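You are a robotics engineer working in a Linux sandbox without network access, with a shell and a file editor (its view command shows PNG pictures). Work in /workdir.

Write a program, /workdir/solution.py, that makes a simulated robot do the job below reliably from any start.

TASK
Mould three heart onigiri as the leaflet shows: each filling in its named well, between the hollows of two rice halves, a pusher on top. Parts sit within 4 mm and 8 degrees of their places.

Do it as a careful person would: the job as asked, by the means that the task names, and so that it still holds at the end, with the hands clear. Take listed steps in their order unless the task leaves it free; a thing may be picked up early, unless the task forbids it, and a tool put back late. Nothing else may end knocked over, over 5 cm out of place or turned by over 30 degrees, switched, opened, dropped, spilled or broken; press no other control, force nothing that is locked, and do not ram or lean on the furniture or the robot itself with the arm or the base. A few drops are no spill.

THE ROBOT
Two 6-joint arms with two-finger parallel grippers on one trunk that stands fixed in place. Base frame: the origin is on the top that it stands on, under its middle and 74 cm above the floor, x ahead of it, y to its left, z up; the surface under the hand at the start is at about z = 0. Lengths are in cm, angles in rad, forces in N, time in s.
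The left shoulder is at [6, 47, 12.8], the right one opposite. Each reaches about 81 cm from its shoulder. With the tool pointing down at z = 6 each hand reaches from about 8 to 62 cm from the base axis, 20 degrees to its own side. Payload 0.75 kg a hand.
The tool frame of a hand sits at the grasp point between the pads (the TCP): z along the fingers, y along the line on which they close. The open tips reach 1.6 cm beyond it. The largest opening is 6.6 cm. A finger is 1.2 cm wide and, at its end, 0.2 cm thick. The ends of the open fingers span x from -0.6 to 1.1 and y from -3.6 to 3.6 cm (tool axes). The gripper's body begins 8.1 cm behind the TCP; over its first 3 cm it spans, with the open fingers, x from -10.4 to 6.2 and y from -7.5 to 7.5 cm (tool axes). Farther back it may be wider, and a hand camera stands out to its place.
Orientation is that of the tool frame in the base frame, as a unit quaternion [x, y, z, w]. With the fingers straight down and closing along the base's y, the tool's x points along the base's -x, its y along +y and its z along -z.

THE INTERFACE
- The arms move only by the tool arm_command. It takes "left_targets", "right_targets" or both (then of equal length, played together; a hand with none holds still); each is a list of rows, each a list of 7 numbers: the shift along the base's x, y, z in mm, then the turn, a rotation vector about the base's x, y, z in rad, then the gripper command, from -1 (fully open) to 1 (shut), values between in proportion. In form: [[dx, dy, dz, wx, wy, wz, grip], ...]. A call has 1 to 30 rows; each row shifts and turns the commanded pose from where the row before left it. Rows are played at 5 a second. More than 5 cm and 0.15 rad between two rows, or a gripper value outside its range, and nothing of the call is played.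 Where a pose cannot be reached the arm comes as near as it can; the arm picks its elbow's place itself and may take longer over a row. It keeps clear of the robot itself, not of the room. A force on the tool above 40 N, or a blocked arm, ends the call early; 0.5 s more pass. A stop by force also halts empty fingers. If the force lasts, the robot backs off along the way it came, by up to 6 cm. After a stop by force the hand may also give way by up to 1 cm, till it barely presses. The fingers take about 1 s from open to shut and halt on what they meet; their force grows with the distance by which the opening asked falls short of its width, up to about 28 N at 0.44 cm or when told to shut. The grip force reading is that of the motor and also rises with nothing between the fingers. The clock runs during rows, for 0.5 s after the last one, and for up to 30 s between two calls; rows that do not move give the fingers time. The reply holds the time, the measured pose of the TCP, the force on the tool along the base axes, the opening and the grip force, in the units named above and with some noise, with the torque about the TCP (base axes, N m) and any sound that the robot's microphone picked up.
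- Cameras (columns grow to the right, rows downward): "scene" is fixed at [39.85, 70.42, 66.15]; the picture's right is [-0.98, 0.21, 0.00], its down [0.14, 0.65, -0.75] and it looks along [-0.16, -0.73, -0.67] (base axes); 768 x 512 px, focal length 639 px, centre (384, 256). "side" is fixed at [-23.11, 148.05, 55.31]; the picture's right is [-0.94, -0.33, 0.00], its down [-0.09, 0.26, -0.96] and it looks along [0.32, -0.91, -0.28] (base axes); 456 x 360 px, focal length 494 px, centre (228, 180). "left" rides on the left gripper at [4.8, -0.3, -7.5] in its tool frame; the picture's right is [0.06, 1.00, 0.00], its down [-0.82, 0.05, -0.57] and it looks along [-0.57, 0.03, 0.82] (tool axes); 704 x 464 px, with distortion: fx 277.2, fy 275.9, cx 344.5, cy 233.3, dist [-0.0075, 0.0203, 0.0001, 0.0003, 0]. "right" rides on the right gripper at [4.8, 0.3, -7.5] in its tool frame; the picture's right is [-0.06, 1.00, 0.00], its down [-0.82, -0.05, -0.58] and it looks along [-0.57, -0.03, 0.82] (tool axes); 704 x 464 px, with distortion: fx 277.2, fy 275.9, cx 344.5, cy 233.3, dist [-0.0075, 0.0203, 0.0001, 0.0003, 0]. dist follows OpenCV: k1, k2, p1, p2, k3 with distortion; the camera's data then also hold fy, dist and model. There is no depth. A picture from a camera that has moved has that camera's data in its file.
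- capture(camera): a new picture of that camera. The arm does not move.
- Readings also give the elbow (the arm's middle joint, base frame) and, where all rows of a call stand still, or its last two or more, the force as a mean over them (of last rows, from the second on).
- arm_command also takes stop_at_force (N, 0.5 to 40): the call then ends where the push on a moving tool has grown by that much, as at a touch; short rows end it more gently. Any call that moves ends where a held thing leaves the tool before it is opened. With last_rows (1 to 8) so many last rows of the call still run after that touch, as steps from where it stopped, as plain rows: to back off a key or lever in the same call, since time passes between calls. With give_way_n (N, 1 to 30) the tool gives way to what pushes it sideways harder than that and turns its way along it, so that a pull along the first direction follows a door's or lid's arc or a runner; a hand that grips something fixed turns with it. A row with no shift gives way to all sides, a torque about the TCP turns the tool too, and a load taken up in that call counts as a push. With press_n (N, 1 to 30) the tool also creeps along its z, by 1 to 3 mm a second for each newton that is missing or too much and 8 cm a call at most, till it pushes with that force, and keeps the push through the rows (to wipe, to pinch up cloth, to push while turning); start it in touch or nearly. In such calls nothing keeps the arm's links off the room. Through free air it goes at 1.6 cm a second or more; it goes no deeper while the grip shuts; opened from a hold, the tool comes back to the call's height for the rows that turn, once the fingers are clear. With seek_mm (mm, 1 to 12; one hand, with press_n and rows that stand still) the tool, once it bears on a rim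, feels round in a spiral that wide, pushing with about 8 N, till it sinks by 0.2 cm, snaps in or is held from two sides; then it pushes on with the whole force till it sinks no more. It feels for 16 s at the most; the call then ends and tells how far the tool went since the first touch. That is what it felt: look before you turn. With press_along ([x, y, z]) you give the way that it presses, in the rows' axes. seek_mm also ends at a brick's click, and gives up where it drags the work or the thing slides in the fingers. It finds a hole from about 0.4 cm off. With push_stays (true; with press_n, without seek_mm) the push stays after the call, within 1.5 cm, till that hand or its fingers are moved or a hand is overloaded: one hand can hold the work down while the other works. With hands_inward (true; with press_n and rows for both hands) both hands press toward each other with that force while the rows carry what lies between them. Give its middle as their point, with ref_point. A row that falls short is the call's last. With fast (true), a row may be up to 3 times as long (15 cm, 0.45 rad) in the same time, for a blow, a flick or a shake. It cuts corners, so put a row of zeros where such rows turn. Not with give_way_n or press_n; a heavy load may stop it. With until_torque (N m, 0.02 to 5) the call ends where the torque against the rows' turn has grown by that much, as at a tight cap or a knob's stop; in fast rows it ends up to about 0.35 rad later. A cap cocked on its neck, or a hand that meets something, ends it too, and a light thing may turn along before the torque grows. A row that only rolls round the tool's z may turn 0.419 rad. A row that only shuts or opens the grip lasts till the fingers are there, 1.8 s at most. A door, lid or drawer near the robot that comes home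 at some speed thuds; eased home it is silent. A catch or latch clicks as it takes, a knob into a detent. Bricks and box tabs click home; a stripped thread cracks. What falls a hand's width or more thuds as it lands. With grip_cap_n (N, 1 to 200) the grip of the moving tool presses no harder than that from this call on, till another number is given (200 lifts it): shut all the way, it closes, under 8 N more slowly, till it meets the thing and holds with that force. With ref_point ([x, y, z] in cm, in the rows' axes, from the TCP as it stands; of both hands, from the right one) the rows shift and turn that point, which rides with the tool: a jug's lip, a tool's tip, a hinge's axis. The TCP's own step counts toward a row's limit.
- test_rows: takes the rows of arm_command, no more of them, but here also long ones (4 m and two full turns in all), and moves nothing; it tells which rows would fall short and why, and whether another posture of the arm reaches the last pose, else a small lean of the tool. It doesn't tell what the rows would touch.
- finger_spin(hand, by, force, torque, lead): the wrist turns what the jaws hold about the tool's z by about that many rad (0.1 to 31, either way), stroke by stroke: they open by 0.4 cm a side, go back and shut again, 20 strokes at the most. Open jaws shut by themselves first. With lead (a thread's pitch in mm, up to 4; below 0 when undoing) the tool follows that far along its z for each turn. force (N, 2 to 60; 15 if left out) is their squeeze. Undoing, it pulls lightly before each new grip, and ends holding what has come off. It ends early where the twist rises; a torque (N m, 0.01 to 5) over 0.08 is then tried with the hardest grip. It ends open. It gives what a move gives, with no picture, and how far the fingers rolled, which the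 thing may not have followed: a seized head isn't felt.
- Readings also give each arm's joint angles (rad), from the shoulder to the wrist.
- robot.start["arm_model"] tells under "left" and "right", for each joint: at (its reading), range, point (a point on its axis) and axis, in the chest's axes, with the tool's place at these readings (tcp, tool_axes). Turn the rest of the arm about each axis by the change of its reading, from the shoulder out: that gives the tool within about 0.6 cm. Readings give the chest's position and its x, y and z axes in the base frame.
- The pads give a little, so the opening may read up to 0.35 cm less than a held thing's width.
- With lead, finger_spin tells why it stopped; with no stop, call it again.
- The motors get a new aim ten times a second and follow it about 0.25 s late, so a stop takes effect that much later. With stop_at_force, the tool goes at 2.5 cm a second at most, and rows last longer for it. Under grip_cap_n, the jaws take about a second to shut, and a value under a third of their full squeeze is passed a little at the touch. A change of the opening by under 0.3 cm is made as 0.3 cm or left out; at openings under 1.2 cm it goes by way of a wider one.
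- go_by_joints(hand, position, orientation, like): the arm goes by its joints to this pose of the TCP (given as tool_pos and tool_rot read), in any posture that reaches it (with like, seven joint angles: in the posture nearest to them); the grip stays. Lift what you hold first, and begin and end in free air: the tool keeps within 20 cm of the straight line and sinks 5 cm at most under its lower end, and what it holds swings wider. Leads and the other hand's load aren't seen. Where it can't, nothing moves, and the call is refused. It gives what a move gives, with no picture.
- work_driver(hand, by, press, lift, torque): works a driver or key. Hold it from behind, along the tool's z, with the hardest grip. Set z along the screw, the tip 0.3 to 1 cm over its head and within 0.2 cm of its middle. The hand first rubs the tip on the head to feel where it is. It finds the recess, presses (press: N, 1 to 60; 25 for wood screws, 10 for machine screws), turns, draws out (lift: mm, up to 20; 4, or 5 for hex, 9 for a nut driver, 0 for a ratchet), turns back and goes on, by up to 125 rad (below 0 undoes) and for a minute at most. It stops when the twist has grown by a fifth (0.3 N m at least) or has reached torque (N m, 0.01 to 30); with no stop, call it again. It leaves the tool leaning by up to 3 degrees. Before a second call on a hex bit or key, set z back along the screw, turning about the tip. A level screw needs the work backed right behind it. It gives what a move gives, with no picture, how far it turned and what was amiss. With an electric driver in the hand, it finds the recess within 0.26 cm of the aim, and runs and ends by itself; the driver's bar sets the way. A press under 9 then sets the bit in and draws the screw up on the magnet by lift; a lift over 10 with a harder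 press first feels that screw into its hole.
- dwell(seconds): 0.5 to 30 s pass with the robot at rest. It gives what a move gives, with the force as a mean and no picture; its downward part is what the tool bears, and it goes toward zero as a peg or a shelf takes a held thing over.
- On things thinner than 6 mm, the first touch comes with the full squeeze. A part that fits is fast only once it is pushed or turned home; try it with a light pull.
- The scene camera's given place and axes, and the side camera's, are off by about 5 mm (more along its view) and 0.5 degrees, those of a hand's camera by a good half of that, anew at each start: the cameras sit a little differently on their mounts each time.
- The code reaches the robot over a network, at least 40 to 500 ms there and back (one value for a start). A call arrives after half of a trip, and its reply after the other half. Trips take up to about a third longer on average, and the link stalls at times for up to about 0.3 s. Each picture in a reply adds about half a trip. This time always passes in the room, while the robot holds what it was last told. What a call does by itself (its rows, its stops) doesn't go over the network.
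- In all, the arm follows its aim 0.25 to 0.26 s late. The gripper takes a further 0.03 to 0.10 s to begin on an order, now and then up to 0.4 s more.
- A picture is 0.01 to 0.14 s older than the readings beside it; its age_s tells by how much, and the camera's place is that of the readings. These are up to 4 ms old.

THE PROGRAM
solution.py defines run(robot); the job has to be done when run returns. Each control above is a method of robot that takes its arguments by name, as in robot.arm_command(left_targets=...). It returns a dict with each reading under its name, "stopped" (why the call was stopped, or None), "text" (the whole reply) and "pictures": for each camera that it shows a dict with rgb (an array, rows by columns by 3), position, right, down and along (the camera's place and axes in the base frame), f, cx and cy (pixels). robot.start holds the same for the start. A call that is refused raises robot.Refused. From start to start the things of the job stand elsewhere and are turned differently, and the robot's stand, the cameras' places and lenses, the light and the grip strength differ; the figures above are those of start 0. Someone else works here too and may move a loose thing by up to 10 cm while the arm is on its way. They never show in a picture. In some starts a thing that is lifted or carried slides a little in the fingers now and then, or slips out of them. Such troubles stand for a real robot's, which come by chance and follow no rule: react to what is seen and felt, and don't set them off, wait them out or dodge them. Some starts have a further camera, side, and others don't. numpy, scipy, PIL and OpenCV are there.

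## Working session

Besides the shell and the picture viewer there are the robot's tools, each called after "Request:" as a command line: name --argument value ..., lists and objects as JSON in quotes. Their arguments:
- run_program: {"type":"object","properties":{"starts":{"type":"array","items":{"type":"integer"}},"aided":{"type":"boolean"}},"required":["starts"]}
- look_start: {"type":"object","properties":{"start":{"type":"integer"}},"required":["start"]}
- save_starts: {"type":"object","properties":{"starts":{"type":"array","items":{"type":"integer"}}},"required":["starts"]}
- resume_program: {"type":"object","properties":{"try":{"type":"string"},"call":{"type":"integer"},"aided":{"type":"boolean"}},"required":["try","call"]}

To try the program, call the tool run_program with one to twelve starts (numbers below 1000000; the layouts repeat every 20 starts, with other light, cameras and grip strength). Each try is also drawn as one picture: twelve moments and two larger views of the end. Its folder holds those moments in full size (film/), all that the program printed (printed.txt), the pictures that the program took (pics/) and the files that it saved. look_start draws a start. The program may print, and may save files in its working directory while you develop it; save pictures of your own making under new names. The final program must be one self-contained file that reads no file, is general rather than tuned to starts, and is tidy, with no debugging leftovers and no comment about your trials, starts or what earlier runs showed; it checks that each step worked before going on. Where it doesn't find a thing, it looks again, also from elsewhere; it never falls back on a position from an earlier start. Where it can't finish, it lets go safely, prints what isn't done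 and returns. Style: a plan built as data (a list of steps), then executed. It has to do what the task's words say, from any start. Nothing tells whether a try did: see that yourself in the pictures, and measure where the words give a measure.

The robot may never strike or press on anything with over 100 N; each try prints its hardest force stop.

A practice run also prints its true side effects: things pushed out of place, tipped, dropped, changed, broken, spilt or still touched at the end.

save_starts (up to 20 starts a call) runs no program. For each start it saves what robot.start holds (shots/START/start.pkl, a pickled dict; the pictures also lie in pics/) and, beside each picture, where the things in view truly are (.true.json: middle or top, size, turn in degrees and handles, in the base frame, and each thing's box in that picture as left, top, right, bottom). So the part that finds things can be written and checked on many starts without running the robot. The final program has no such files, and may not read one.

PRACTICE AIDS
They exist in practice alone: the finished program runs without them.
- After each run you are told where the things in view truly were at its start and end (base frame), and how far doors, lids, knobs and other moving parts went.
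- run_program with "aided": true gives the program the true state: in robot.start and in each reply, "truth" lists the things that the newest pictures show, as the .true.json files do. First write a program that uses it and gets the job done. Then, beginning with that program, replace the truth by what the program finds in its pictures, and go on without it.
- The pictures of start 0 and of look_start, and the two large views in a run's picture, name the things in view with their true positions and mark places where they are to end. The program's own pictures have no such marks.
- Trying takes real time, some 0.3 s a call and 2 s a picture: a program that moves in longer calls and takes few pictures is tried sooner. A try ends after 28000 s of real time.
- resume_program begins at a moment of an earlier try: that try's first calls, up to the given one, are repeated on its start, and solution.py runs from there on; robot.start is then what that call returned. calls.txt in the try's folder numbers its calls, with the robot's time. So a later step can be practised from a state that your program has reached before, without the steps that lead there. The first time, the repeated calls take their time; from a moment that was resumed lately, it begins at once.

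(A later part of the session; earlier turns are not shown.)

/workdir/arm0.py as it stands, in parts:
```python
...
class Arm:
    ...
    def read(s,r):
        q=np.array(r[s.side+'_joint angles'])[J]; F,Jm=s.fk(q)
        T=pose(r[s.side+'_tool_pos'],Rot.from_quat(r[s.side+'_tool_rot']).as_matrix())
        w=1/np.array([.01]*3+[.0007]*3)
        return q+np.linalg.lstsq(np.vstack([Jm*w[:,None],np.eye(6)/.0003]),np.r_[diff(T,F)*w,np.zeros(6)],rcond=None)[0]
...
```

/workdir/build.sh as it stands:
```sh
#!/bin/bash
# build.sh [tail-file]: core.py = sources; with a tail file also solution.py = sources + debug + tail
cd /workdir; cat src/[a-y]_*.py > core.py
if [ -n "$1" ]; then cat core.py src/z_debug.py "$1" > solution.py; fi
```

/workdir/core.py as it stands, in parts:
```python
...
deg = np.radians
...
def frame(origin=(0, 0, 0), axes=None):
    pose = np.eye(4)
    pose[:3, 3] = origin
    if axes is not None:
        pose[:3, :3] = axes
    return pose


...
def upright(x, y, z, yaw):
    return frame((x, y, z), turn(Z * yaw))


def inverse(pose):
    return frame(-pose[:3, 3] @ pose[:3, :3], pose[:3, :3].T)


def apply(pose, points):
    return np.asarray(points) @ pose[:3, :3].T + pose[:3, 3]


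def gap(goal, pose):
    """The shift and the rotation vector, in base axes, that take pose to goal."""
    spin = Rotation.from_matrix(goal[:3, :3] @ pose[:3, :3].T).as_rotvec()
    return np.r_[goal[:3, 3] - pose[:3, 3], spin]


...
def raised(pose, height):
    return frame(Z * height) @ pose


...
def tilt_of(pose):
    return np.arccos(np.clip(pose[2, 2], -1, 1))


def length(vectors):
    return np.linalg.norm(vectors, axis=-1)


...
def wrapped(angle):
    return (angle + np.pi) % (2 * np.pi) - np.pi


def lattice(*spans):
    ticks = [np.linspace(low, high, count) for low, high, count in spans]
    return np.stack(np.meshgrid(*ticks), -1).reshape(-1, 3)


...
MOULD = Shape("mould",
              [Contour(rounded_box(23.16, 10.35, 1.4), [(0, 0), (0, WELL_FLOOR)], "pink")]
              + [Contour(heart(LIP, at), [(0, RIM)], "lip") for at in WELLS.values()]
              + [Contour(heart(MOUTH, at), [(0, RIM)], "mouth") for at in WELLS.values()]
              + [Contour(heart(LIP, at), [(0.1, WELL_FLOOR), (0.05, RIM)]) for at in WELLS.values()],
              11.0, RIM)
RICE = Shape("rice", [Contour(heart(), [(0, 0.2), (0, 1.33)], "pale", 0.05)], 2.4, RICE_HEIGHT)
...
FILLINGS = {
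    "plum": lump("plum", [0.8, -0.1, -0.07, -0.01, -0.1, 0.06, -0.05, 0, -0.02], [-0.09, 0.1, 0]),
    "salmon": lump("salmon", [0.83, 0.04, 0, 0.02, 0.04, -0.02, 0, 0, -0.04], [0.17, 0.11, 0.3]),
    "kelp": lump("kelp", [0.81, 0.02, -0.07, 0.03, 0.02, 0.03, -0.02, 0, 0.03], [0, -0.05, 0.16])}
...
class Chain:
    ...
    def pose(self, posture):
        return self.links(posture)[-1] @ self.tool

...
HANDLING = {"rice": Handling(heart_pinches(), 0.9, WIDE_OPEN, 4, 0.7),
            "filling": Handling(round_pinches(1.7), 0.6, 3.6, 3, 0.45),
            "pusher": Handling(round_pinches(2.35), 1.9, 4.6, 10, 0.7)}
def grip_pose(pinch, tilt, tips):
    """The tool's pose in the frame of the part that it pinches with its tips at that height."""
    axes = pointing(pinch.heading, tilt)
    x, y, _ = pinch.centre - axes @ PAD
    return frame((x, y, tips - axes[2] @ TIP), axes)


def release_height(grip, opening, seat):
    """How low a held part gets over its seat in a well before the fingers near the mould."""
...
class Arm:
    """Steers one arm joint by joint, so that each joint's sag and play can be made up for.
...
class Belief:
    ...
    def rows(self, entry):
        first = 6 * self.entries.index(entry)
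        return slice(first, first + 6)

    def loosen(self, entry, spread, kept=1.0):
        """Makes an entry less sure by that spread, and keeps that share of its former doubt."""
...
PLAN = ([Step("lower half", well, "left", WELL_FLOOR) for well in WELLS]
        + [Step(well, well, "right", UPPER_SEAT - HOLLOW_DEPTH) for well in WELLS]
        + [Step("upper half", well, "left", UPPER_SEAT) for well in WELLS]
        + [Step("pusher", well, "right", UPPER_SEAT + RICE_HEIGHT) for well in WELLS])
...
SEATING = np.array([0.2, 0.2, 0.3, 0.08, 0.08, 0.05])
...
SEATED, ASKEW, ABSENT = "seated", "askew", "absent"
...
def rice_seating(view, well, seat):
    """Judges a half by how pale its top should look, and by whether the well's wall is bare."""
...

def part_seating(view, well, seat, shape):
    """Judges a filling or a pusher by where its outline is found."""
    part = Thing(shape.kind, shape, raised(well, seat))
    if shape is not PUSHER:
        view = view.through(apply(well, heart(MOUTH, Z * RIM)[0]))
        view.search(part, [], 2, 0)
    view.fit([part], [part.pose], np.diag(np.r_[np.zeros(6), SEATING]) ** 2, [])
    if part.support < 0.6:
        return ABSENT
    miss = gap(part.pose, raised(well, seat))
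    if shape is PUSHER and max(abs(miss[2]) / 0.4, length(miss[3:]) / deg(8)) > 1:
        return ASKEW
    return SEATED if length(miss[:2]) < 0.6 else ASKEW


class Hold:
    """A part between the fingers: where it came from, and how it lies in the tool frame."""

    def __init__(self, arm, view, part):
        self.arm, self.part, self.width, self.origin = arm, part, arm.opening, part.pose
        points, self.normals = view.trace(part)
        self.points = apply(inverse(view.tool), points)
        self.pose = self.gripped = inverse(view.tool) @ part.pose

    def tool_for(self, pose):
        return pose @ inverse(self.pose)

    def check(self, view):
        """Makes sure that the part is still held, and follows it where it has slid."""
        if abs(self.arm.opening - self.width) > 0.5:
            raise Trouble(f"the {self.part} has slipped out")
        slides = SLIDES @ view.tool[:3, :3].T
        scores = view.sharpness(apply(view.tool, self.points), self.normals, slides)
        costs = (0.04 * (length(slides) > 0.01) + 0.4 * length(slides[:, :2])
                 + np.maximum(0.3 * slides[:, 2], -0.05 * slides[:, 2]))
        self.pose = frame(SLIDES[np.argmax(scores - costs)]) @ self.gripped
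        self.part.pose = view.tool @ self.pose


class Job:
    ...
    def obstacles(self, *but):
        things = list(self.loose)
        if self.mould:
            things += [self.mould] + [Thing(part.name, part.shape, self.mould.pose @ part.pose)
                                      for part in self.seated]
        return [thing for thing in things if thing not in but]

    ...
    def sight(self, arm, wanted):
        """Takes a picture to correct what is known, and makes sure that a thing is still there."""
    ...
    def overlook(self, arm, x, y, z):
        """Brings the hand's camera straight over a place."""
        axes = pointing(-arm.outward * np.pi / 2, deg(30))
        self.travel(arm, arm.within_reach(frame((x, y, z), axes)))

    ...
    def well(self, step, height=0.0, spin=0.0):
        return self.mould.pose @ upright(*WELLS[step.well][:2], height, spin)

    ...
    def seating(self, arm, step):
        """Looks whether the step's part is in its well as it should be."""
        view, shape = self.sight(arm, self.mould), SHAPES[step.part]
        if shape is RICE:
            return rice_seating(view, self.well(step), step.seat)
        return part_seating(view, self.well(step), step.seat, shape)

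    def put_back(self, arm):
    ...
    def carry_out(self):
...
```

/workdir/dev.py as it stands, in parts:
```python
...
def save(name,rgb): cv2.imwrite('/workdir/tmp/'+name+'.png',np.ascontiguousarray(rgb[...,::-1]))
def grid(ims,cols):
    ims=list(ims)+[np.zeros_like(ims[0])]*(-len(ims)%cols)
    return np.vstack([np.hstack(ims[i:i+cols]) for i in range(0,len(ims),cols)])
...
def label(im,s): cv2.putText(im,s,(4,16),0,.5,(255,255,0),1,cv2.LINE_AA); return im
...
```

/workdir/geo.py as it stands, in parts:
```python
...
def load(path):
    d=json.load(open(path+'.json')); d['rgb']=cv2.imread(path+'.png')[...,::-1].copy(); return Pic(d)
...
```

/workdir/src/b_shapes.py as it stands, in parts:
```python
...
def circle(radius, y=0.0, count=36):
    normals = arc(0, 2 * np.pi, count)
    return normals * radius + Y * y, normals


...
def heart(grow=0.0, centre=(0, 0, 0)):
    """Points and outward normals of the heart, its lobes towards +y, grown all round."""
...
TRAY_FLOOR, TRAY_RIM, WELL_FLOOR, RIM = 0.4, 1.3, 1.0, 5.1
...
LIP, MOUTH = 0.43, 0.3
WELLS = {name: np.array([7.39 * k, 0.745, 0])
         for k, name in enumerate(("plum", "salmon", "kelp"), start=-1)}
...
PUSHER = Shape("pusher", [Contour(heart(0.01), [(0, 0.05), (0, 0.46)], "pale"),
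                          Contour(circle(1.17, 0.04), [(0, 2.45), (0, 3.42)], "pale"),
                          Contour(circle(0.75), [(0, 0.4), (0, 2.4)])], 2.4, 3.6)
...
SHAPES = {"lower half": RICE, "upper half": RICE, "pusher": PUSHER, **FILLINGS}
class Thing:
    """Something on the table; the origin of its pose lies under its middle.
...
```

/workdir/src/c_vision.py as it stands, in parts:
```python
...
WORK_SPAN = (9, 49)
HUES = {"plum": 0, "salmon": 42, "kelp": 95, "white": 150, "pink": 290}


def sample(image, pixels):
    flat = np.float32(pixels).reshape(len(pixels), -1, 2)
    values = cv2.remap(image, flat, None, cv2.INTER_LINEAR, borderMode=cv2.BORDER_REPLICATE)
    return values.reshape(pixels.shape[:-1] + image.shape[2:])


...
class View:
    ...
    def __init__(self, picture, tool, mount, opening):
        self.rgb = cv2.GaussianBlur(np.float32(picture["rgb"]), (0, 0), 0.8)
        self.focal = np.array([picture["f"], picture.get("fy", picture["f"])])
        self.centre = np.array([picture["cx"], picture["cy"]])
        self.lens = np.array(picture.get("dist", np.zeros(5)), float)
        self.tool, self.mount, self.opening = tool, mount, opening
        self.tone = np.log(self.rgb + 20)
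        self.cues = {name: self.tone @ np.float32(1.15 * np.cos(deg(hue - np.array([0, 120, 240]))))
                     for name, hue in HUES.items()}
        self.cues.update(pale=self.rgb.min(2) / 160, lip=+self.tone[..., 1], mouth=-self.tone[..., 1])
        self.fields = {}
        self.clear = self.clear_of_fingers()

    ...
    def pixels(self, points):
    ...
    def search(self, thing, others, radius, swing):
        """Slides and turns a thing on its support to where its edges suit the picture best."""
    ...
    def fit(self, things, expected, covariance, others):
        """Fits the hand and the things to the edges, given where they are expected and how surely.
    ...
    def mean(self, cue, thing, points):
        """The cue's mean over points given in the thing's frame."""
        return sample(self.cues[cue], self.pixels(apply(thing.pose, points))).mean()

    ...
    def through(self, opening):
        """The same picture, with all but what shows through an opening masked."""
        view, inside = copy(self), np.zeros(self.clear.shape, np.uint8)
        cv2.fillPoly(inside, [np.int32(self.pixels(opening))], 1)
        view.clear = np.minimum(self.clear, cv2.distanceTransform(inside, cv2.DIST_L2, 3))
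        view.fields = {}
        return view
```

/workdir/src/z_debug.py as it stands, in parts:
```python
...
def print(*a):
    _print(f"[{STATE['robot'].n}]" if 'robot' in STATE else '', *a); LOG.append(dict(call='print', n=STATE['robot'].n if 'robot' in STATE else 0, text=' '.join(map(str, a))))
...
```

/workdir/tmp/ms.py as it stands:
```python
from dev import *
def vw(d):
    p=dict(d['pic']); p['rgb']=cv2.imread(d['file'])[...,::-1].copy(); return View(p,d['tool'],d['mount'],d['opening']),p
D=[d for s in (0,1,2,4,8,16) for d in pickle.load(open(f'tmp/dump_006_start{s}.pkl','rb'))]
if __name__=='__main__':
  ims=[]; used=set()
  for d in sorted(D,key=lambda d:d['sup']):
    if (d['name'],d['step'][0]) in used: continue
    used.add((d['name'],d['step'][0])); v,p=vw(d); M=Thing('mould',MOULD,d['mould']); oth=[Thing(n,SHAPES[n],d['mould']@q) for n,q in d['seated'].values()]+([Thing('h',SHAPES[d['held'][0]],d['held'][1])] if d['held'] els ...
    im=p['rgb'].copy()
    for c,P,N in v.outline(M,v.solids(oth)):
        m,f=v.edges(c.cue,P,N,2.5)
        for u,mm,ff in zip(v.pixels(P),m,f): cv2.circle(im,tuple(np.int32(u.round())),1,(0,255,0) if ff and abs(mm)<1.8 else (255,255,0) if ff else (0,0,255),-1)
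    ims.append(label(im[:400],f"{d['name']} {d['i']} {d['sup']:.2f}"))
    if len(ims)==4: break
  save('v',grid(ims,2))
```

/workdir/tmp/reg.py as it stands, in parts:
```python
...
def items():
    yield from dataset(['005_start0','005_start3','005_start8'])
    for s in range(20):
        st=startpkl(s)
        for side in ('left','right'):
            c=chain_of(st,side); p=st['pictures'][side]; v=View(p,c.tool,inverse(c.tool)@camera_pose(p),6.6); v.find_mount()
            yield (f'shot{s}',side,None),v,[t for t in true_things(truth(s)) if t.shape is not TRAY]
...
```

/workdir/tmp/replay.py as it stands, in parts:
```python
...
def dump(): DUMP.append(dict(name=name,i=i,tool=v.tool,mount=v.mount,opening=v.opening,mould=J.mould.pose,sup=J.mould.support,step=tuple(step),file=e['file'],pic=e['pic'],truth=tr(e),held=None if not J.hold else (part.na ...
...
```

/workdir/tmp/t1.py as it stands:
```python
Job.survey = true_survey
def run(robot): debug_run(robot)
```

```bash
cd /workdir; cat > tmp/wells4.py <<'E'
import sys; sys.path.insert(0,'.'); sys.path.insert(0,'tmp')
from ms import *
ims=[]
for d in D:
    if d['held']: continue
    v,p=vw(d); part,well=d['step'][:2]
    W=d['mould']@frame(WELLS[well]); tests=[(part,part,W,d['step'][3])] if 'half' not in part else []
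    if part=='lower half': tests.append(('no-'+well,well,W,1.8))
    if part=='upper half': tests.append(('no-pusher','pusher',W,4.2))
    for n,part,W,seat in tests:
        v.tool=d['tool']; shape=SHAPES[part]; u=v
        T=Thing(shape.kind,shape,raised(W,seat))
        if shape is not PUSHER:
            u=v.through(apply(W,heart(MOUTH,Z*RIM)[0])); u.search(T,[],2,0)
        u.fit([T],[T.pose],np.diag(np.r_[np.zeros(6),SEATING])**2,[])
        m=gap(T.pose,raised(W,seat))
        if shape is PUSHER:
            disc=np.vstack([circle(r,count=30)[0] for r in (.3,.55,.8)])+Z*3.6
            px=u.pixels(apply(T.pose,disc)); g=sample(v.tone[...,1],px)
            print(n,d['name'][9:],d['i'],'sup %.2f'%T.support,m[:3],'t%.0f'%np.degrees(length(m[3:])),'white %.2f grain %.3f'%(u.mean('white',T,disc),abs(g-np.roll(g,2)).mean()))
        else:
            print(n,d['name'][9:],d['i'],'sup %.2f'%T.support,m[:3],'contrast %.2f'%(u.mean(part,T,circle(.4)[0]+Z*1.3)-u.mean(part,T,circle(1.25)[0]+Z*.8)),'white %.2f'%(u.mean('white',T,circle(.4)[0]+Z*1.3)-u.mean('white',T,circle(1.25)[0]+Z*.8)))
        if n in('plum','no-plum','pusher') and len(ims)<24:
            g=lattice((-3.6,3.6,170),(3.6,-3.6,170),(RIM,RIM,1)).reshape(170,170,3); ims.append(label(sample(p['rgb'],v.pixels(apply(W,g))).copy(),n))
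save('v',grid(ims,8))
E
python tmp/wells4.py | sort -s -k1,1
```

```text
kelp 0 84 sup 0.73 [-0.15  0.21 -0.31] contrast 0.32 white 0.39
kelp 2 84 sup 1.00 [ 0.09 -0.19 -0.25] contrast 0.37 white 0.37
kelp 8 93 sup 0.96 [-0.21 -0.14 -0.2 ] contrast 0.27 white 0.37
kelp 16 123 sup 0.81 [-0.31  0.07 -0.25] contrast 0.36 white 0.39
no-kelp 0 41 sup 0.31 [ 1.02  1.49 -0.02] contrast 0.06 white 0.16
no-kelp 1 48 sup 0.12 [-1.42  1.36  0.14] contrast 0.05 white 0.01
no-kelp 2 42 sup 0.33 [1.22 1.18 0.02] contrast 0.05 white 0.17
no-kelp 4 47 sup 0.17 [0.97 0.8  0.04] contrast 0.06 white 0.17
no-kelp 8 51 sup 0.27 [ 0.33  1.34 -0.01] contrast 0.09 white 0.22
no-kelp 16 45 sup 0.35 [1.27 1.41 0.03] contrast 0.07 white 0.15
no-plum 0 16 sup 0.79 [-0.63 -0.13  0.12] contrast 0.15 white -0.13
no-plum 1 17 sup 0.71 [-0.63 -0.49 -0.07] contrast 0.08 white -0.07
no-plum 2 15 sup 0.83 [-0.59  0.04  0.07] contrast 0.10 white -0.09
no-plum 4 21 sup 0.45 [-0.52 -1.45  0.12] contrast 0.30 white -0.28
no-plum 8 24 sup 0.71 [ 0.02 -0.06 -0.11] contrast 0.13 white -0.11
no-plum 16 17 sup 0.71 [-0.48  0.12  0.03] contrast 0.16 white -0.13
no-pusher 0 98 sup 0.81 [-0.2  -0.43  0.05] t4 white -0.13 grain 0.038
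no-pusher 0 110 sup 0.90 [ 0.06  0.12 -0.99] t8 white -0.11 grain 0.049
no-pusher 0 123 sup 0.67 [-0.08 -0.1  -1.33] t4 white -0.12 grain 0.031
no-pusher 2 98 sup 0.68 [-0.02 -0.21 -1.27] t2 white -0.11 grain 0.041
no-pusher 2 110 sup 0.69 [-0.05 -0.02 -1.27] t3 white -0.12 grain 0.029
no-pusher 2 124 sup 0.76 [ 0.01 -0.16 -1.38] t10 white -0.13 grain 0.044
no-pusher 8 106 sup 0.73 [ 0.09 -0.12 -1.17] t7 white -0.15 grain 0.033
no-pusher 8 127 sup 0.95 [-0.11 -0.08 -1.36] t9 white -0.15 grain 0.031
no-pusher 8 138 sup 0.86 [-0.07  0.09 -1.24] t3 white -0.14 grain 0.065
no-pusher 16 135 sup 0.81 [ 0.11  0.03 -0.98] t10 white -0.16 grain 0.067
no-pusher 16 148 sup 0.80 [ 0.06 -0.01 -1.29] t6 white -0.10 grain 0.035
no-pusher 16 163 sup 0.77 [-0.04 -0.21 -1.11] t5 white -0.14 grain 0.044
no-salmon 0 27 sup 0.51 [-1.11 -0.39  0.09] contrast 0.13 white -0.09
no-salmon 1 33 sup 0.60 [-0.51  0.24 -0.02] contrast 0.07 white -0.07
no-salmon 2 26 sup 0.56 [-0.02  0.03  0.01] contrast 0.14 white -0.14
no-salmon 4 35 sup 0.77 [-0.34 -0.09  0.13] contrast 0.13 white -0.15
no-salmon 8 38 sup 0.73 [ 0.01 -0.12  0.31] contrast 0.11 white -0.13
no-salmon 16 31 sup 0.58 [ 0.1  -0.06  0.08] contrast 0.08 white -0.10
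plum 0 58 sup 0.94 [-0.09 -0.33 -0.2 ] contrast 0.54 white -0.47
plum 1 63 sup 1.00 [ 0.03 -0.11 -0.05] contrast 0.32 white -0.28
plum 2 60 sup 0.92 [-0.07 -0.11 -0.03] contrast 0.52 white -0.45
plum 8 67 sup 1.00 [-0.23 -0.08 -0.2 ] contrast 0.35 white -0.30
plum 16 61 sup 0.94 [ 0.   -0.15 -0.18] contrast 0.53 white -0.46
pusher 0 138 sup 1.00 [ 0.07 -0.12  0.1 ] t1 white 0.00 grain 0.001
pusher 0 151 sup 1.00 [0.03 0.05 0.13] t1 white 0.00 grain 0.002
pusher 0 164 sup 1.00 [-0.02 -0.07  0.03] t1 white 0.00 grain 0.001
pusher 2 137 sup 1.00 [-0.03 -0.01  0.09] t2 white -0.04 grain 0.006
pusher 2 149 sup 1.00 [ 0.01 -0.    0.02] t0 white -0.04 grain 0.006
pusher 2 160 sup 1.00 [ 0.08  0.01 -0.02] t1 white -0.04 grain 0.007
pusher 8 153 sup 1.00 [-0.16 -0.15  0.04] t2 white 0.01 grain 0.004
pusher 8 164 sup 1.00 [ 0.03 -0.01 -0.02] t0 white 0.01 grain 0.003
pusher 8 176 sup 1.00 [ 0.04 -0.11  0.09] t1 white 0.02 grain 0.003
pusher 16 176 sup 1.00 [ 0.06 -0.06  0.11] t1 white 0.10 grain 0.005
pusher 16 189 sup 1.00 [-0.09 -0.04  0.16] t1 white 0.10 grain 0.005
pusher 16 203 sup 1.00 [-0.12  0.03  0.03] t1 white 0.10 grain 0.004
salmon 0 71 sup 0.94 [-0.26  0.27  0.15] contrast 0.42 white 0.05
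salmon 1 75 sup 0.96 [-0.05  0.    0.4 ] contrast 0.25 white 0.10
salmon 2 71 sup 1.00 [-0.   -0.12  0.39] contrast 0.22 white 0.13
salmon 8 79 sup 1.00 [-0.22 -0.02  0.27] contrast 0.35 white 0.06
salmon 16 74 sup 1.00 [-0.07 -0.11  0.42] contrast 0.24 white 0.10
```

View /workdir/tmp/v.png

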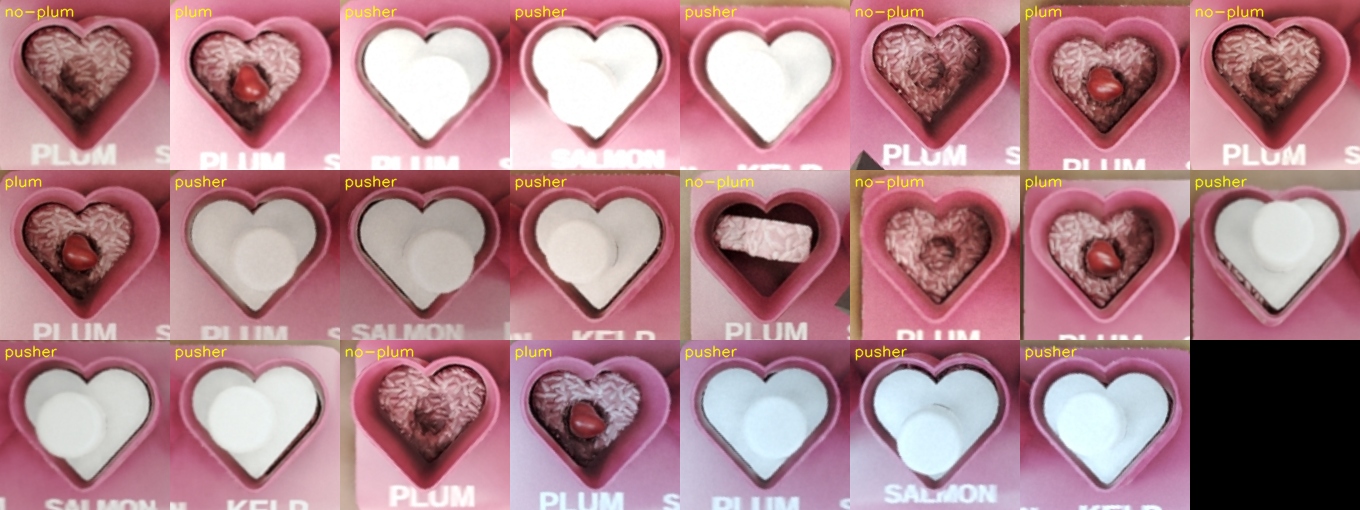

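```bash
cd /workdir; python - <<'E'
s=open('tmp/wells4.py').read()
s=s.replace("""'white %.2f'%(u.mean('white',T,circle(.4)[0]+Z*1.3)-u.mean('white',T,circle(1.25)[0]+Z*.8)))""","""'lin %.2f'%lin(u,T,part))""")
s=s.replace("ims=[]","""ims=[]
def lin(u,T,part):
    a,b=(sample(u.rgb,u.pixels(apply(T.pose,P))).mean(0) for P in (circle(.4)[0]+Z*1.3,circle(1.25)[0]+Z*.8))
    return (a-b)@np.cos(deg(HUES[part]-np.array([0,120,240])))/b.mean()
""")
open('tmp/wells4.py','w').write(s)
E
python tmp/wells4.py | grep -v pusher | sort -s -k1,1 | awk '{printf "%s %s  ", $1, $NF; if (NR%6==0) print ""}'
```

```text
kelp 0.33  kelp 0.32  kelp 0.25  kelp 0.39  no-kelp 0.05  no-kelp 0.07  
no-kelp 0.05  no-kelp 0.04  no-kelp 0.07  no-kelp 0.05  no-plum 0.02  no-plum 0.04  
no-plum -0.09  no-plum 0.02  no-plum 0.04  no-plum 0.00  no-salmon -0.04  no-salmon 0.05  
no-salmon -0.00  no-salmon 0.04  no-salmon 0.03  no-salmon -0.01  plum 0.47  plum 0.36  
plum 0.42  plum 0.37  plum 0.48  salmon 0.88  salmon 0.47  salmon 0.50  
salmon 0.47  salmon 0.43  
```

```bash
cd /workdir; python - <<'E'
p='src/h_job.py'; s=open(p).read()
a=s.index('def part_seating'); b=s.index('class Hold:')
s=s[:a]+'''def filling_seating(view, well, seat, name):
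    """Judges a filling by where its colour stands out from the rice."""
    part = Thing(name, FILLINGS[name], raised(well, seat))
    view = view.through(apply(well, heart(MOUTH, Z * RIM)[0]))
    view.search(part, [], 2, 0)
    view.fit([part], [part.pose], np.diag(np.r_[np.zeros(6), SEATING]) ** 2, [])
    own, around = (sample(view.rgb, view.pixels(apply(part.pose, ring))).mean(0)
                   for ring in (circle(0.4)[0] + Z * 1.3, circle(1.25)[0] + Z * 0.8))
    if (own - around) @ HUES[name] < 0.17 * around.mean():
        return ABSENT
    return SEATED if length((part.at - well[:3, 3])[:2]) < 0.7 else ASKEW


def pusher_seating(view, well, seat):
    """Judges a pusher by its outline; the like outline of bare rice lies much deeper."""
    part = Thing("pusher", PUSHER, raised(well, seat))
    view.fit([part], [part.pose], np.diag(np.r_[np.zeros(6), SEATING]) ** 2, [])
    miss = gap(part.pose, raised(well, seat))
    if miss[2] < -0.6:
        return ABSENT
    level = max(length(miss[:2]), miss[2]) < 0.4 and length(miss[3:]) < deg(8)
    return SEATED if level and part.support > 0.7 else ASKEW


'''+s[b:]
s=s.replace('''        view, shape = self.sight(arm, self.mould), SHAPES[step.part]
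        if shape is RICE:
            return rice_seating(view, self.well(step), step.seat)
        return part_seating(view, self.well(step), step.seat, shape)
''','''        view = self.sight(arm, self.mould)
        if step.part in FILLINGS:
            return filling_seating(view, self.well(step), step.seat, step.part)
        judge = pusher_seating if step.part == "pusher" else rice_seating
        return judge(view, self.well(step), step.seat)
''')
open(p,'w').write(s)
p='src/c_vision.py'; s=open(p).read()
s=s.replace('''HUES = {"plum": 0, "salmon": 42, "kelp": 95, "white": 150, "pink": 290}
''','''HUES = {name: np.float32(1.15 * np.cos(deg(hue - np.array([0, 120, 240]))))
        for name, hue in dict(plum=0, salmon=42, kelp=95, white=150, pink=290).items()}
''')
s=s.replace('''        self.cues = {name: self.tone @ np.float32(1.15 * np.cos(deg(hue - np.array([0, 120, 240]))))
                     for name, hue in HUES.items()}
''','''        self.cues = {name: self.tone @ weights for name, weights in HUES.items()}
''')
open(p,'w').write(s)
E
cat > src/z_debug.py <<'E'


# ================================================================ DEBUG
import pickle, time, traceback, sys
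np.set_printoptions(precision=2, suppress=True, linewidth=200)
LOG = []
STATE = {}
_print = print
def print(*a):
    n = STATE['robot'].n if 'robot' in STATE else 0
    _print(f"[{n}]", *a); LOG.append(dict(call='print', n=n, text=' '.join(map(str, a))))
def shape_of(n): return MOULD if 'mould' in n else None if 'tray' in n else RICE if 'rice' in n else PUSHER if 'pusher' in n else FILLINGS[n.split()[0]] if 'filling' in n else None
class Spy:
    def __init__(s, robot):
        s.robot = robot; s.start = robot.start; s.Refused = robot.Refused; s.n = 0; s.t = 0; s.truth = robot.start.get('truth'); STATE['robot'] = s
        LOG.append(dict(call='start', n=0, start={k: v for k, v in robot.start.items() if k != 'pictures'}, pics={c: {k: v for k, v in p.items() if k != 'rgb'} for c, p in robot.start['pictures'].items()}))
    def __getattr__(s, name):
        def call(**kw):
            r = getattr(s.robot, name)(**kw); s.n += 1
            s.t = r.get('time_s', s.t)
            if r.get('truth'): s.truth = r['truth']
            f = sys._getframe(1); where = []
            while f and len(where) < 9:
                if f.f_code.co_name != 'new': where.append(f'{f.f_code.co_name}')
                f = f.f_back
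            e = dict(n=s.n, call=name, kw=kw, where=where, t=s.t, r={k: v for k, v in r.items() if k != 'pictures'})
            if name == 'capture': e['pic'] = {k: v for k, v in r['pictures'][kw['camera']].items() if k != 'rgb'}; STATE['cap'] = e
            STATE['last'] = e
            LOG.append(e); return r
        return call
def snap(job):
    held = job.hold.part if job.hold else None
    ths = job.obstacles() + ([held] if held else [])
    return [dict(name=t.name, kind=t.shape.kind, pose=t.pose.copy(), support=t.support, shown=t.shown, held=t is held) for t in ths]
def wrap(cls, name, after):
    old = getattr(cls, name)
    def new(self, *a, **k):
        r = None
        try:
            r = old(self, *a, **k); return r
        finally: after(self, r, *a, **k)
    setattr(cls, name, new)
def after_follow(arm, r, postures):
    STATE['last'].update(target=np.array(postures[-1]), posture=arm.posture.copy(), aim=arm.aim.copy(), lag=arm.lag.terms.copy(), way=arm.way.copy(), side=arm.side,
                   miss=gap(arm.chain.pose(arm.posture), arm.chain.pose(postures[-1])))
wrap(Arm, 'follow', after_follow)
def after_settle(arm, r, goal, *a): STATE['last'].setdefault('settled', gap(arm.tool, goal))
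wrap(Arm, 'settle', after_settle)
def note(arm):
    job = STATE['job']
    STATE['cap'].update(things=snap(job), tool=arm.tool, mount=arm.mount, nominal=arm.nominal_mount, opening=arm.opening, side=arm.side, mount_support=arm.mount_support,
        errors=np.array([e.value for e in (arm.joints, arm.base, arm.hand, arm.passing)]), in_hand=job.hold.pose.copy() if job.hold else None, step=tuple(job.steps[0]) if job.steps else None)
def after_look(arm, r): note(arm); STATE['cap']['before'] = dict(things=STATE['cap']['things'], tool=arm.tool)
wrap(Arm, 'look', after_look)
for nm in ('learn', 'take_stock'): wrap(Job, nm, lambda job, r, arm, *a, **k: note(arm))
def after_check(hold, r, view):
    note(hold.arm); last = getattr(hold, 'last', hold.gripped)
    if abs(last - hold.pose).max() > 0.05: print('   slid', (hold.pose - hold.gripped)[:3, 3])
    hold.last = hold.pose
wrap(Hold, 'check', after_check)
wrap(Job, '__init__', lambda job, r, *a: STATE.update(job=job))
def after_choose(job, g, arm, step):
    STATE['line'] = 't=%.0f %s>%s' % (job.robot.t, step.part, step.well) + ('' if g is None else ' h%.0f t%.0f' % (np.degrees(g.heading), 180 - np.degrees(tilt_of(g.pose))))
    LOG.append(dict(call='choose', n=job.robot.n, step=tuple(step), grasp=None if g is None else dict(pose=g.pose, heading=g.heading, part=g.part.pose.copy())))
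wrap(Job, 'choose', after_choose)
def after_seating(job, r, arm, step, *a):
    T = job.robot.truth; line = STATE['line'] + ' ' + str(r)
    m = [t for t in T or [] if 'mould' in t['name']]
    if m:
        M = upright(*m[0]['centre'][:2], 0, deg(m[0]['yaw'])); got = []
        for t in T:
            p = apply(inverse(M), t['centre']) - WELLS[step.well]
            if length(p[:2]) < 3 and shape_of(t['name']) not in (MOULD, None): got.append((p[2], ' | %s yaw %d tilt %d' % (p, round(np.degrees(wrapped(deg(t['yaw'] - m[0]['yaw'])))), t['tilt'])))
        if got: line += max(got)[1]
    LOG.append(dict(call='placed', n=job.robot.n, step=tuple(step), line=line, verdict=r))
    if STATE.get('verbose', True) or r != SEATED: print(line)
wrap(Job, 'seating', after_seating)
def run(robot):
    t0 = time.time()
    try: Job(Spy(robot), PLAN).carry_out()
    except Exception: traceback.print_exc(file=sys.stdout)
    pickle.dump(LOG, open('log.pkl', 'wb')); print('real %.0f sim %.0f' % (time.time() - t0, STATE['robot'].t))
E
: > tmp/t1.py; ./build.sh tmp/t1.py
cat > tmp/fake.py <<'E'
# dry run of the whole job without simulator or vision
import sys; sys.path.insert(0,'/workdir')
import core as S, numpy as np, pickle, json, time
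from dev import shape_of
class Fake:
    def __init__(s,k):
        s.start=pickle.load(open(f'/workdir/shots/{k}/start.pkl','rb')); s.truth=json.load(open(f'/workdir/shots/{k}/pics/000_scene.true.json'))['things']
class V:
    def best_spin(s,t): return 0.5
    def trace(s,t): return np.zeros((1,3)),np.zeros((1,2))
def follow(arm,postures): arm.posture=np.array(postures[-1]); rows.append(len(postures))
def look(arm): v=V(); v.tool=arm.tool; return v
def stock(job,arm,view):
    if job.mould: return
    for t in job.robot.truth:
        s = shape_of(t['name'])
        if s is None: continue
        flip = t['tilt'] > 90
        name = s.kind if s in (S.MOULD, S.PUSHER) else t['name'].split()[0] if s.kind=='filling' else 'upper half' if flip else 'lower half'
        N = S.Thing(name, s, S.upright(*t['centre'][:2], t['foot_top_z'][0], S.deg(t['yaw'] - 180 * flip))); job.belief.loosen(N,S.NEWLY_FOUND)
        if s is S.MOULD: job.mould=N
        else: job.loose.append(N)
def squeeze(arm,f): arm.grip=1; arm.opening=G[0].width
def setop(arm,o): arm.opening=o; arm.grip=0
oldc=S.Job.choose; G=[0]
def choose(job,arm,step):
    t=time.time(); g=G[0]=oldc(job,arm,step); h=S.HANDLING[g.part.shape.kind]; tilt=np.pi-S.tilt_of(g.pose)
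    rel=S.release_height(S.grip_pose(h.pinches[0]._replace(heading=g.heading),tilt,h.tips) if step.part in S.FILLINGS else g.pose,g.width+h.release,step.seat)
    out.append('%4.0f/%2.0f/%.1f'%(np.degrees(S.wrapped(g.heading)),np.degrees(tilt),rel)); ct.append(time.time()-t); return g
olds=S.Job.seating
def seating(job,arm,step):
    if ALL:
        p=arm.posture; job.overlook(arm,*job.well(step)[:2,3]+(0,1.5*arm.outward),12.5); off.append(S.length((arm.tool-job.well(step))[:2,3])); arm.posture=p
    return S.SEATED
S.Arm.follow=follow; S.Arm.look=look; S.Arm.view_of=lambda *a:None; S.Job.take_stock=stock; S.Job.learn=lambda *a:[]; S.Hold.check=lambda *a:None; S.Arm.squeeze=squeeze; S.Arm.set_opening=setop
S.Job.choose=choose; S.Job.seating=seating; ALL=1
for k in map(int,sys.argv[1:]):
    job=S.Job(Fake(k),S.PLAN); rows=[]; out=[]; ct=[]; off=[]; t=time.time()
    job.carry_out(); n=sum(rows)
    for arm in job.arms.values():
        for x,y in S.STATIONS:
            try: job.overlook(arm,x,y*arm.outward,24)
            except S.Trouble as e: print(x,y,e)
    print(k,' '.join(out),'rows',n,'%.0fs choose %.1f off %.1f'%(time.time()-t,max(ct),max(off)),flush=True)
E
(python tmp/fake.py $(seq 0 9) > tmp/f1.txt 2>&1 &); python tmp/fake.py $(seq 10 19) > tmp/f2.txt 2>&1; sleep 15; cat tmp/f1.txt tmp/f2.txt | cut -c1-220 | head -60
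```

```text
0  132/ 5/4.4  -48/15/4.4   48/25/4.4  165/10/3.5   45/ 5/3.4  -90/15/2.9  132/ 5/4.4  -48/15/4.4  -48/30/4.4  105/15/4.3   45/ 5/4.3  -15/ 5/4.3 rows 1316 17s choose 1.4 off 1.5
1  132/10/4.4  132/10/4.4  132/10/4.4 -120/20/3.3  -90/20/2.8  -90/20/2.8  132/10/4.4  132/10/4.4  132/10/4.4 -135/25/4.3 -120/10/4.3   15/ 5/4.3 rows 1186 15s choose 1.3 off 1.5
2  -48/ 5/4.4    0/15/4.4    0/30/4.4  165/15/3.7   45/ 5/3.4  -90/15/2.9  -48/ 5/4.4   48/15/4.4    0/30/4.4  165/20/4.3  165/ 5/4.3    0/ 5/4.3 rows 1046 14s choose 1.4 off 1.5
3  132/ 5/4.4  -48/15/4.4    0/25/4.4  135/20/3.6   45/ 5/3.4  -90/15/2.9  132/ 5/4.4   48/15/4.4    0/25/4.4 -180/20/4.3 -180/ 5/4.3    0/ 5/4.3 rows 1217 17s choose 1.4 off 1.5
4 -132/15/4.4 -132/ 5/4.4 -132/ 5/4.4  -90/20/2.8  -90/15/2.9   45/15/3.5 -132/15/4.4 -132/ 5/4.4  -48/ 5/4.4 -135/ 5/4.3  -75/ 5/4.3    0/15/4.3 rows 1196 17s choose 1.2 off 1.5
5 -132/ 5/4.4  -48/10/4.4    0/25/4.4  135/10/3.5  -90/15/2.9  -90/15/2.9  132/ 5/4.4  -48/10/4.4    0/25/4.4 -180/15/4.3   30/ 5/4.3   60/ 5/4.3 rows 1105 14s choose 1.4 off 1.5
6  132/ 5/4.4   48/10/4.4    0/25/4.4  135/15/3.5  -90/15/2.9  -90/20/2.8 -132/ 5/4.4  -48/10/4.4    0/25/4.4 -180/15/4.3   60/ 5/4.3  -30/ 5/4.3 rows 1116 17s choose 1.4 off 1.5
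7  -48/ 5/4.4   48/20/4.4    0/30/4.4  135/20/3.6 -135/ 5/3.5  -90/20/2.8  -48/ 5/4.4    0/20/4.4    0/30/4.4 -180/20/4.3 -180/ 5/4.3  -15/ 5/4.3 rows 1079 15s choose 2.0 off 1.5
8 -180/30/4.4 -180/20/4.4 -132/ 5/4.4  -90/20/2.8  -90/20/2.8  -90/20/2.8 -180/30/4.4 -180/20/4.4   48/15/4.4  -90/ 5/4.3    0/ 5/4.3    0/ 5/4.3 rows 1250 16s choose 1.4 off 1.5
9  132/ 5/4.4  -48/20/4.4    0/30/4.4  165/15/3.7  165/10/3.5  -90/15/2.9  132/ 5/4.4  -48/20/4.4    0/30/4.4  165/20/4.3   90/10/4.3  -15/ 5/4.3 rows 1066 13s choose 1.2 off 1.5
10 -132/ 5/4.4 -132/ 5/4.4 -132/15/4.4  -90/15/2.9   15/10/3.5   15/20/3.7 -132/ 5/4.4 -132/ 5/4.4  -48/10/4.4 -165/ 5/4.3   15/ 5/4.3   15/20/4.3 rows 1284 16s choose 1.4 off 1.5
11  132/ 5/4.4   48/ 5/4.4    0/25/4.4  135/15/3.5   45/ 5/3.4  -90/20/2.8  132/ 5/4.4  -48/10/4.4   48/20/4.4 -180/20/4.3 -165/ 5/4.3  -15/ 5/4.3 rows 1226 16s choose 1.3 off 1.5
12  132/ 5/4.4  -48/10/4.4  -48/15/4.4  135/10/3.5   30/15/3.4   30/15/3.4  132/ 5/4.4  -48/10/4.4  -48/25/4.4  120/15/4.3   60/15/4.3   60/15/4.3 rows 1213 15s choose 1.4 off 1.5
13  132/20/4.4  132/10/4.4  132/ 5/4.4  -90/15/2.9  -90/20/2.8  -90/20/2.8  132/20/4.4  132/10/4.4  132/ 5/4.4 -150/10/4.3  -30/ 5/4.3    0/ 5/4.3 rows 1235 17s choose 1.2 off 1.5
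14  -48/ 5/4.4    0/15/4.4    0/30/4.4  165/10/3.5   45/ 5/3.4  -90/20/2.8  132/ 5/4.4    0/15/4.4    0/30/4.4  165/15/4.3   75/ 5/4.3  -30/ 5/4.3 rows 1078 16s choose 1.6 off 1.5
15  132/ 5/4.4  -48/10/4.4    0/25/4.4  135/15/3.5  -90/10/3.1  -90/20/2.8  132/ 5/4.4  -48/10/4.4   48/20/4.4 -180/15/4.3   75/ 5/4.3  -15/ 5/4.3 rows 1246 16s choose 1.6 off 1.5
16   48/10/4.4    0/25/4.4    0/35/4.4  165/10/3.5   45/ 5/3.4  -90/15/2.9  -48/15/4.4    0/25/4.4    0/35/4.4  165/15/4.3   75/ 5/4.3  -15/ 5/4.3 rows 1133 14s choose 1.3 off 4.1
17  -48/ 5/4.4    0/20/4.4    0/30/4.4  135/20/3.6  165/10/3.5  -90/15/2.9  -48/ 5/4.4    0/20/4.4    0/30/4.4  165/25/4.3  105/10/4.3    0/ 5/4.3 rows 1065 15s choose 1.3 off 1.5
18  -48/ 5/4.4    0/15/4.4    0/30/4.4  135/15/3.5   45/ 5/3.4  -90/20/2.8  -48/ 5/4.4   48/15/4.4    0/30/4.4  120/20/4.3   90/ 5/4.3  -15/ 5/4.3 rows 1206 16s choose 1.8 off 1.5
19  -48/ 5/4.4    0/15/4.4    0/30/4.4  135/25/3.7  165/10/3.5  -90/10/3.1  132/ 5/4.4    0/15/4.4    0/30/4.4  165/30/4.3 -180/15/4.3   60/ 5/4.3 rows 1079 11s choose 1.0 off 1.5
```

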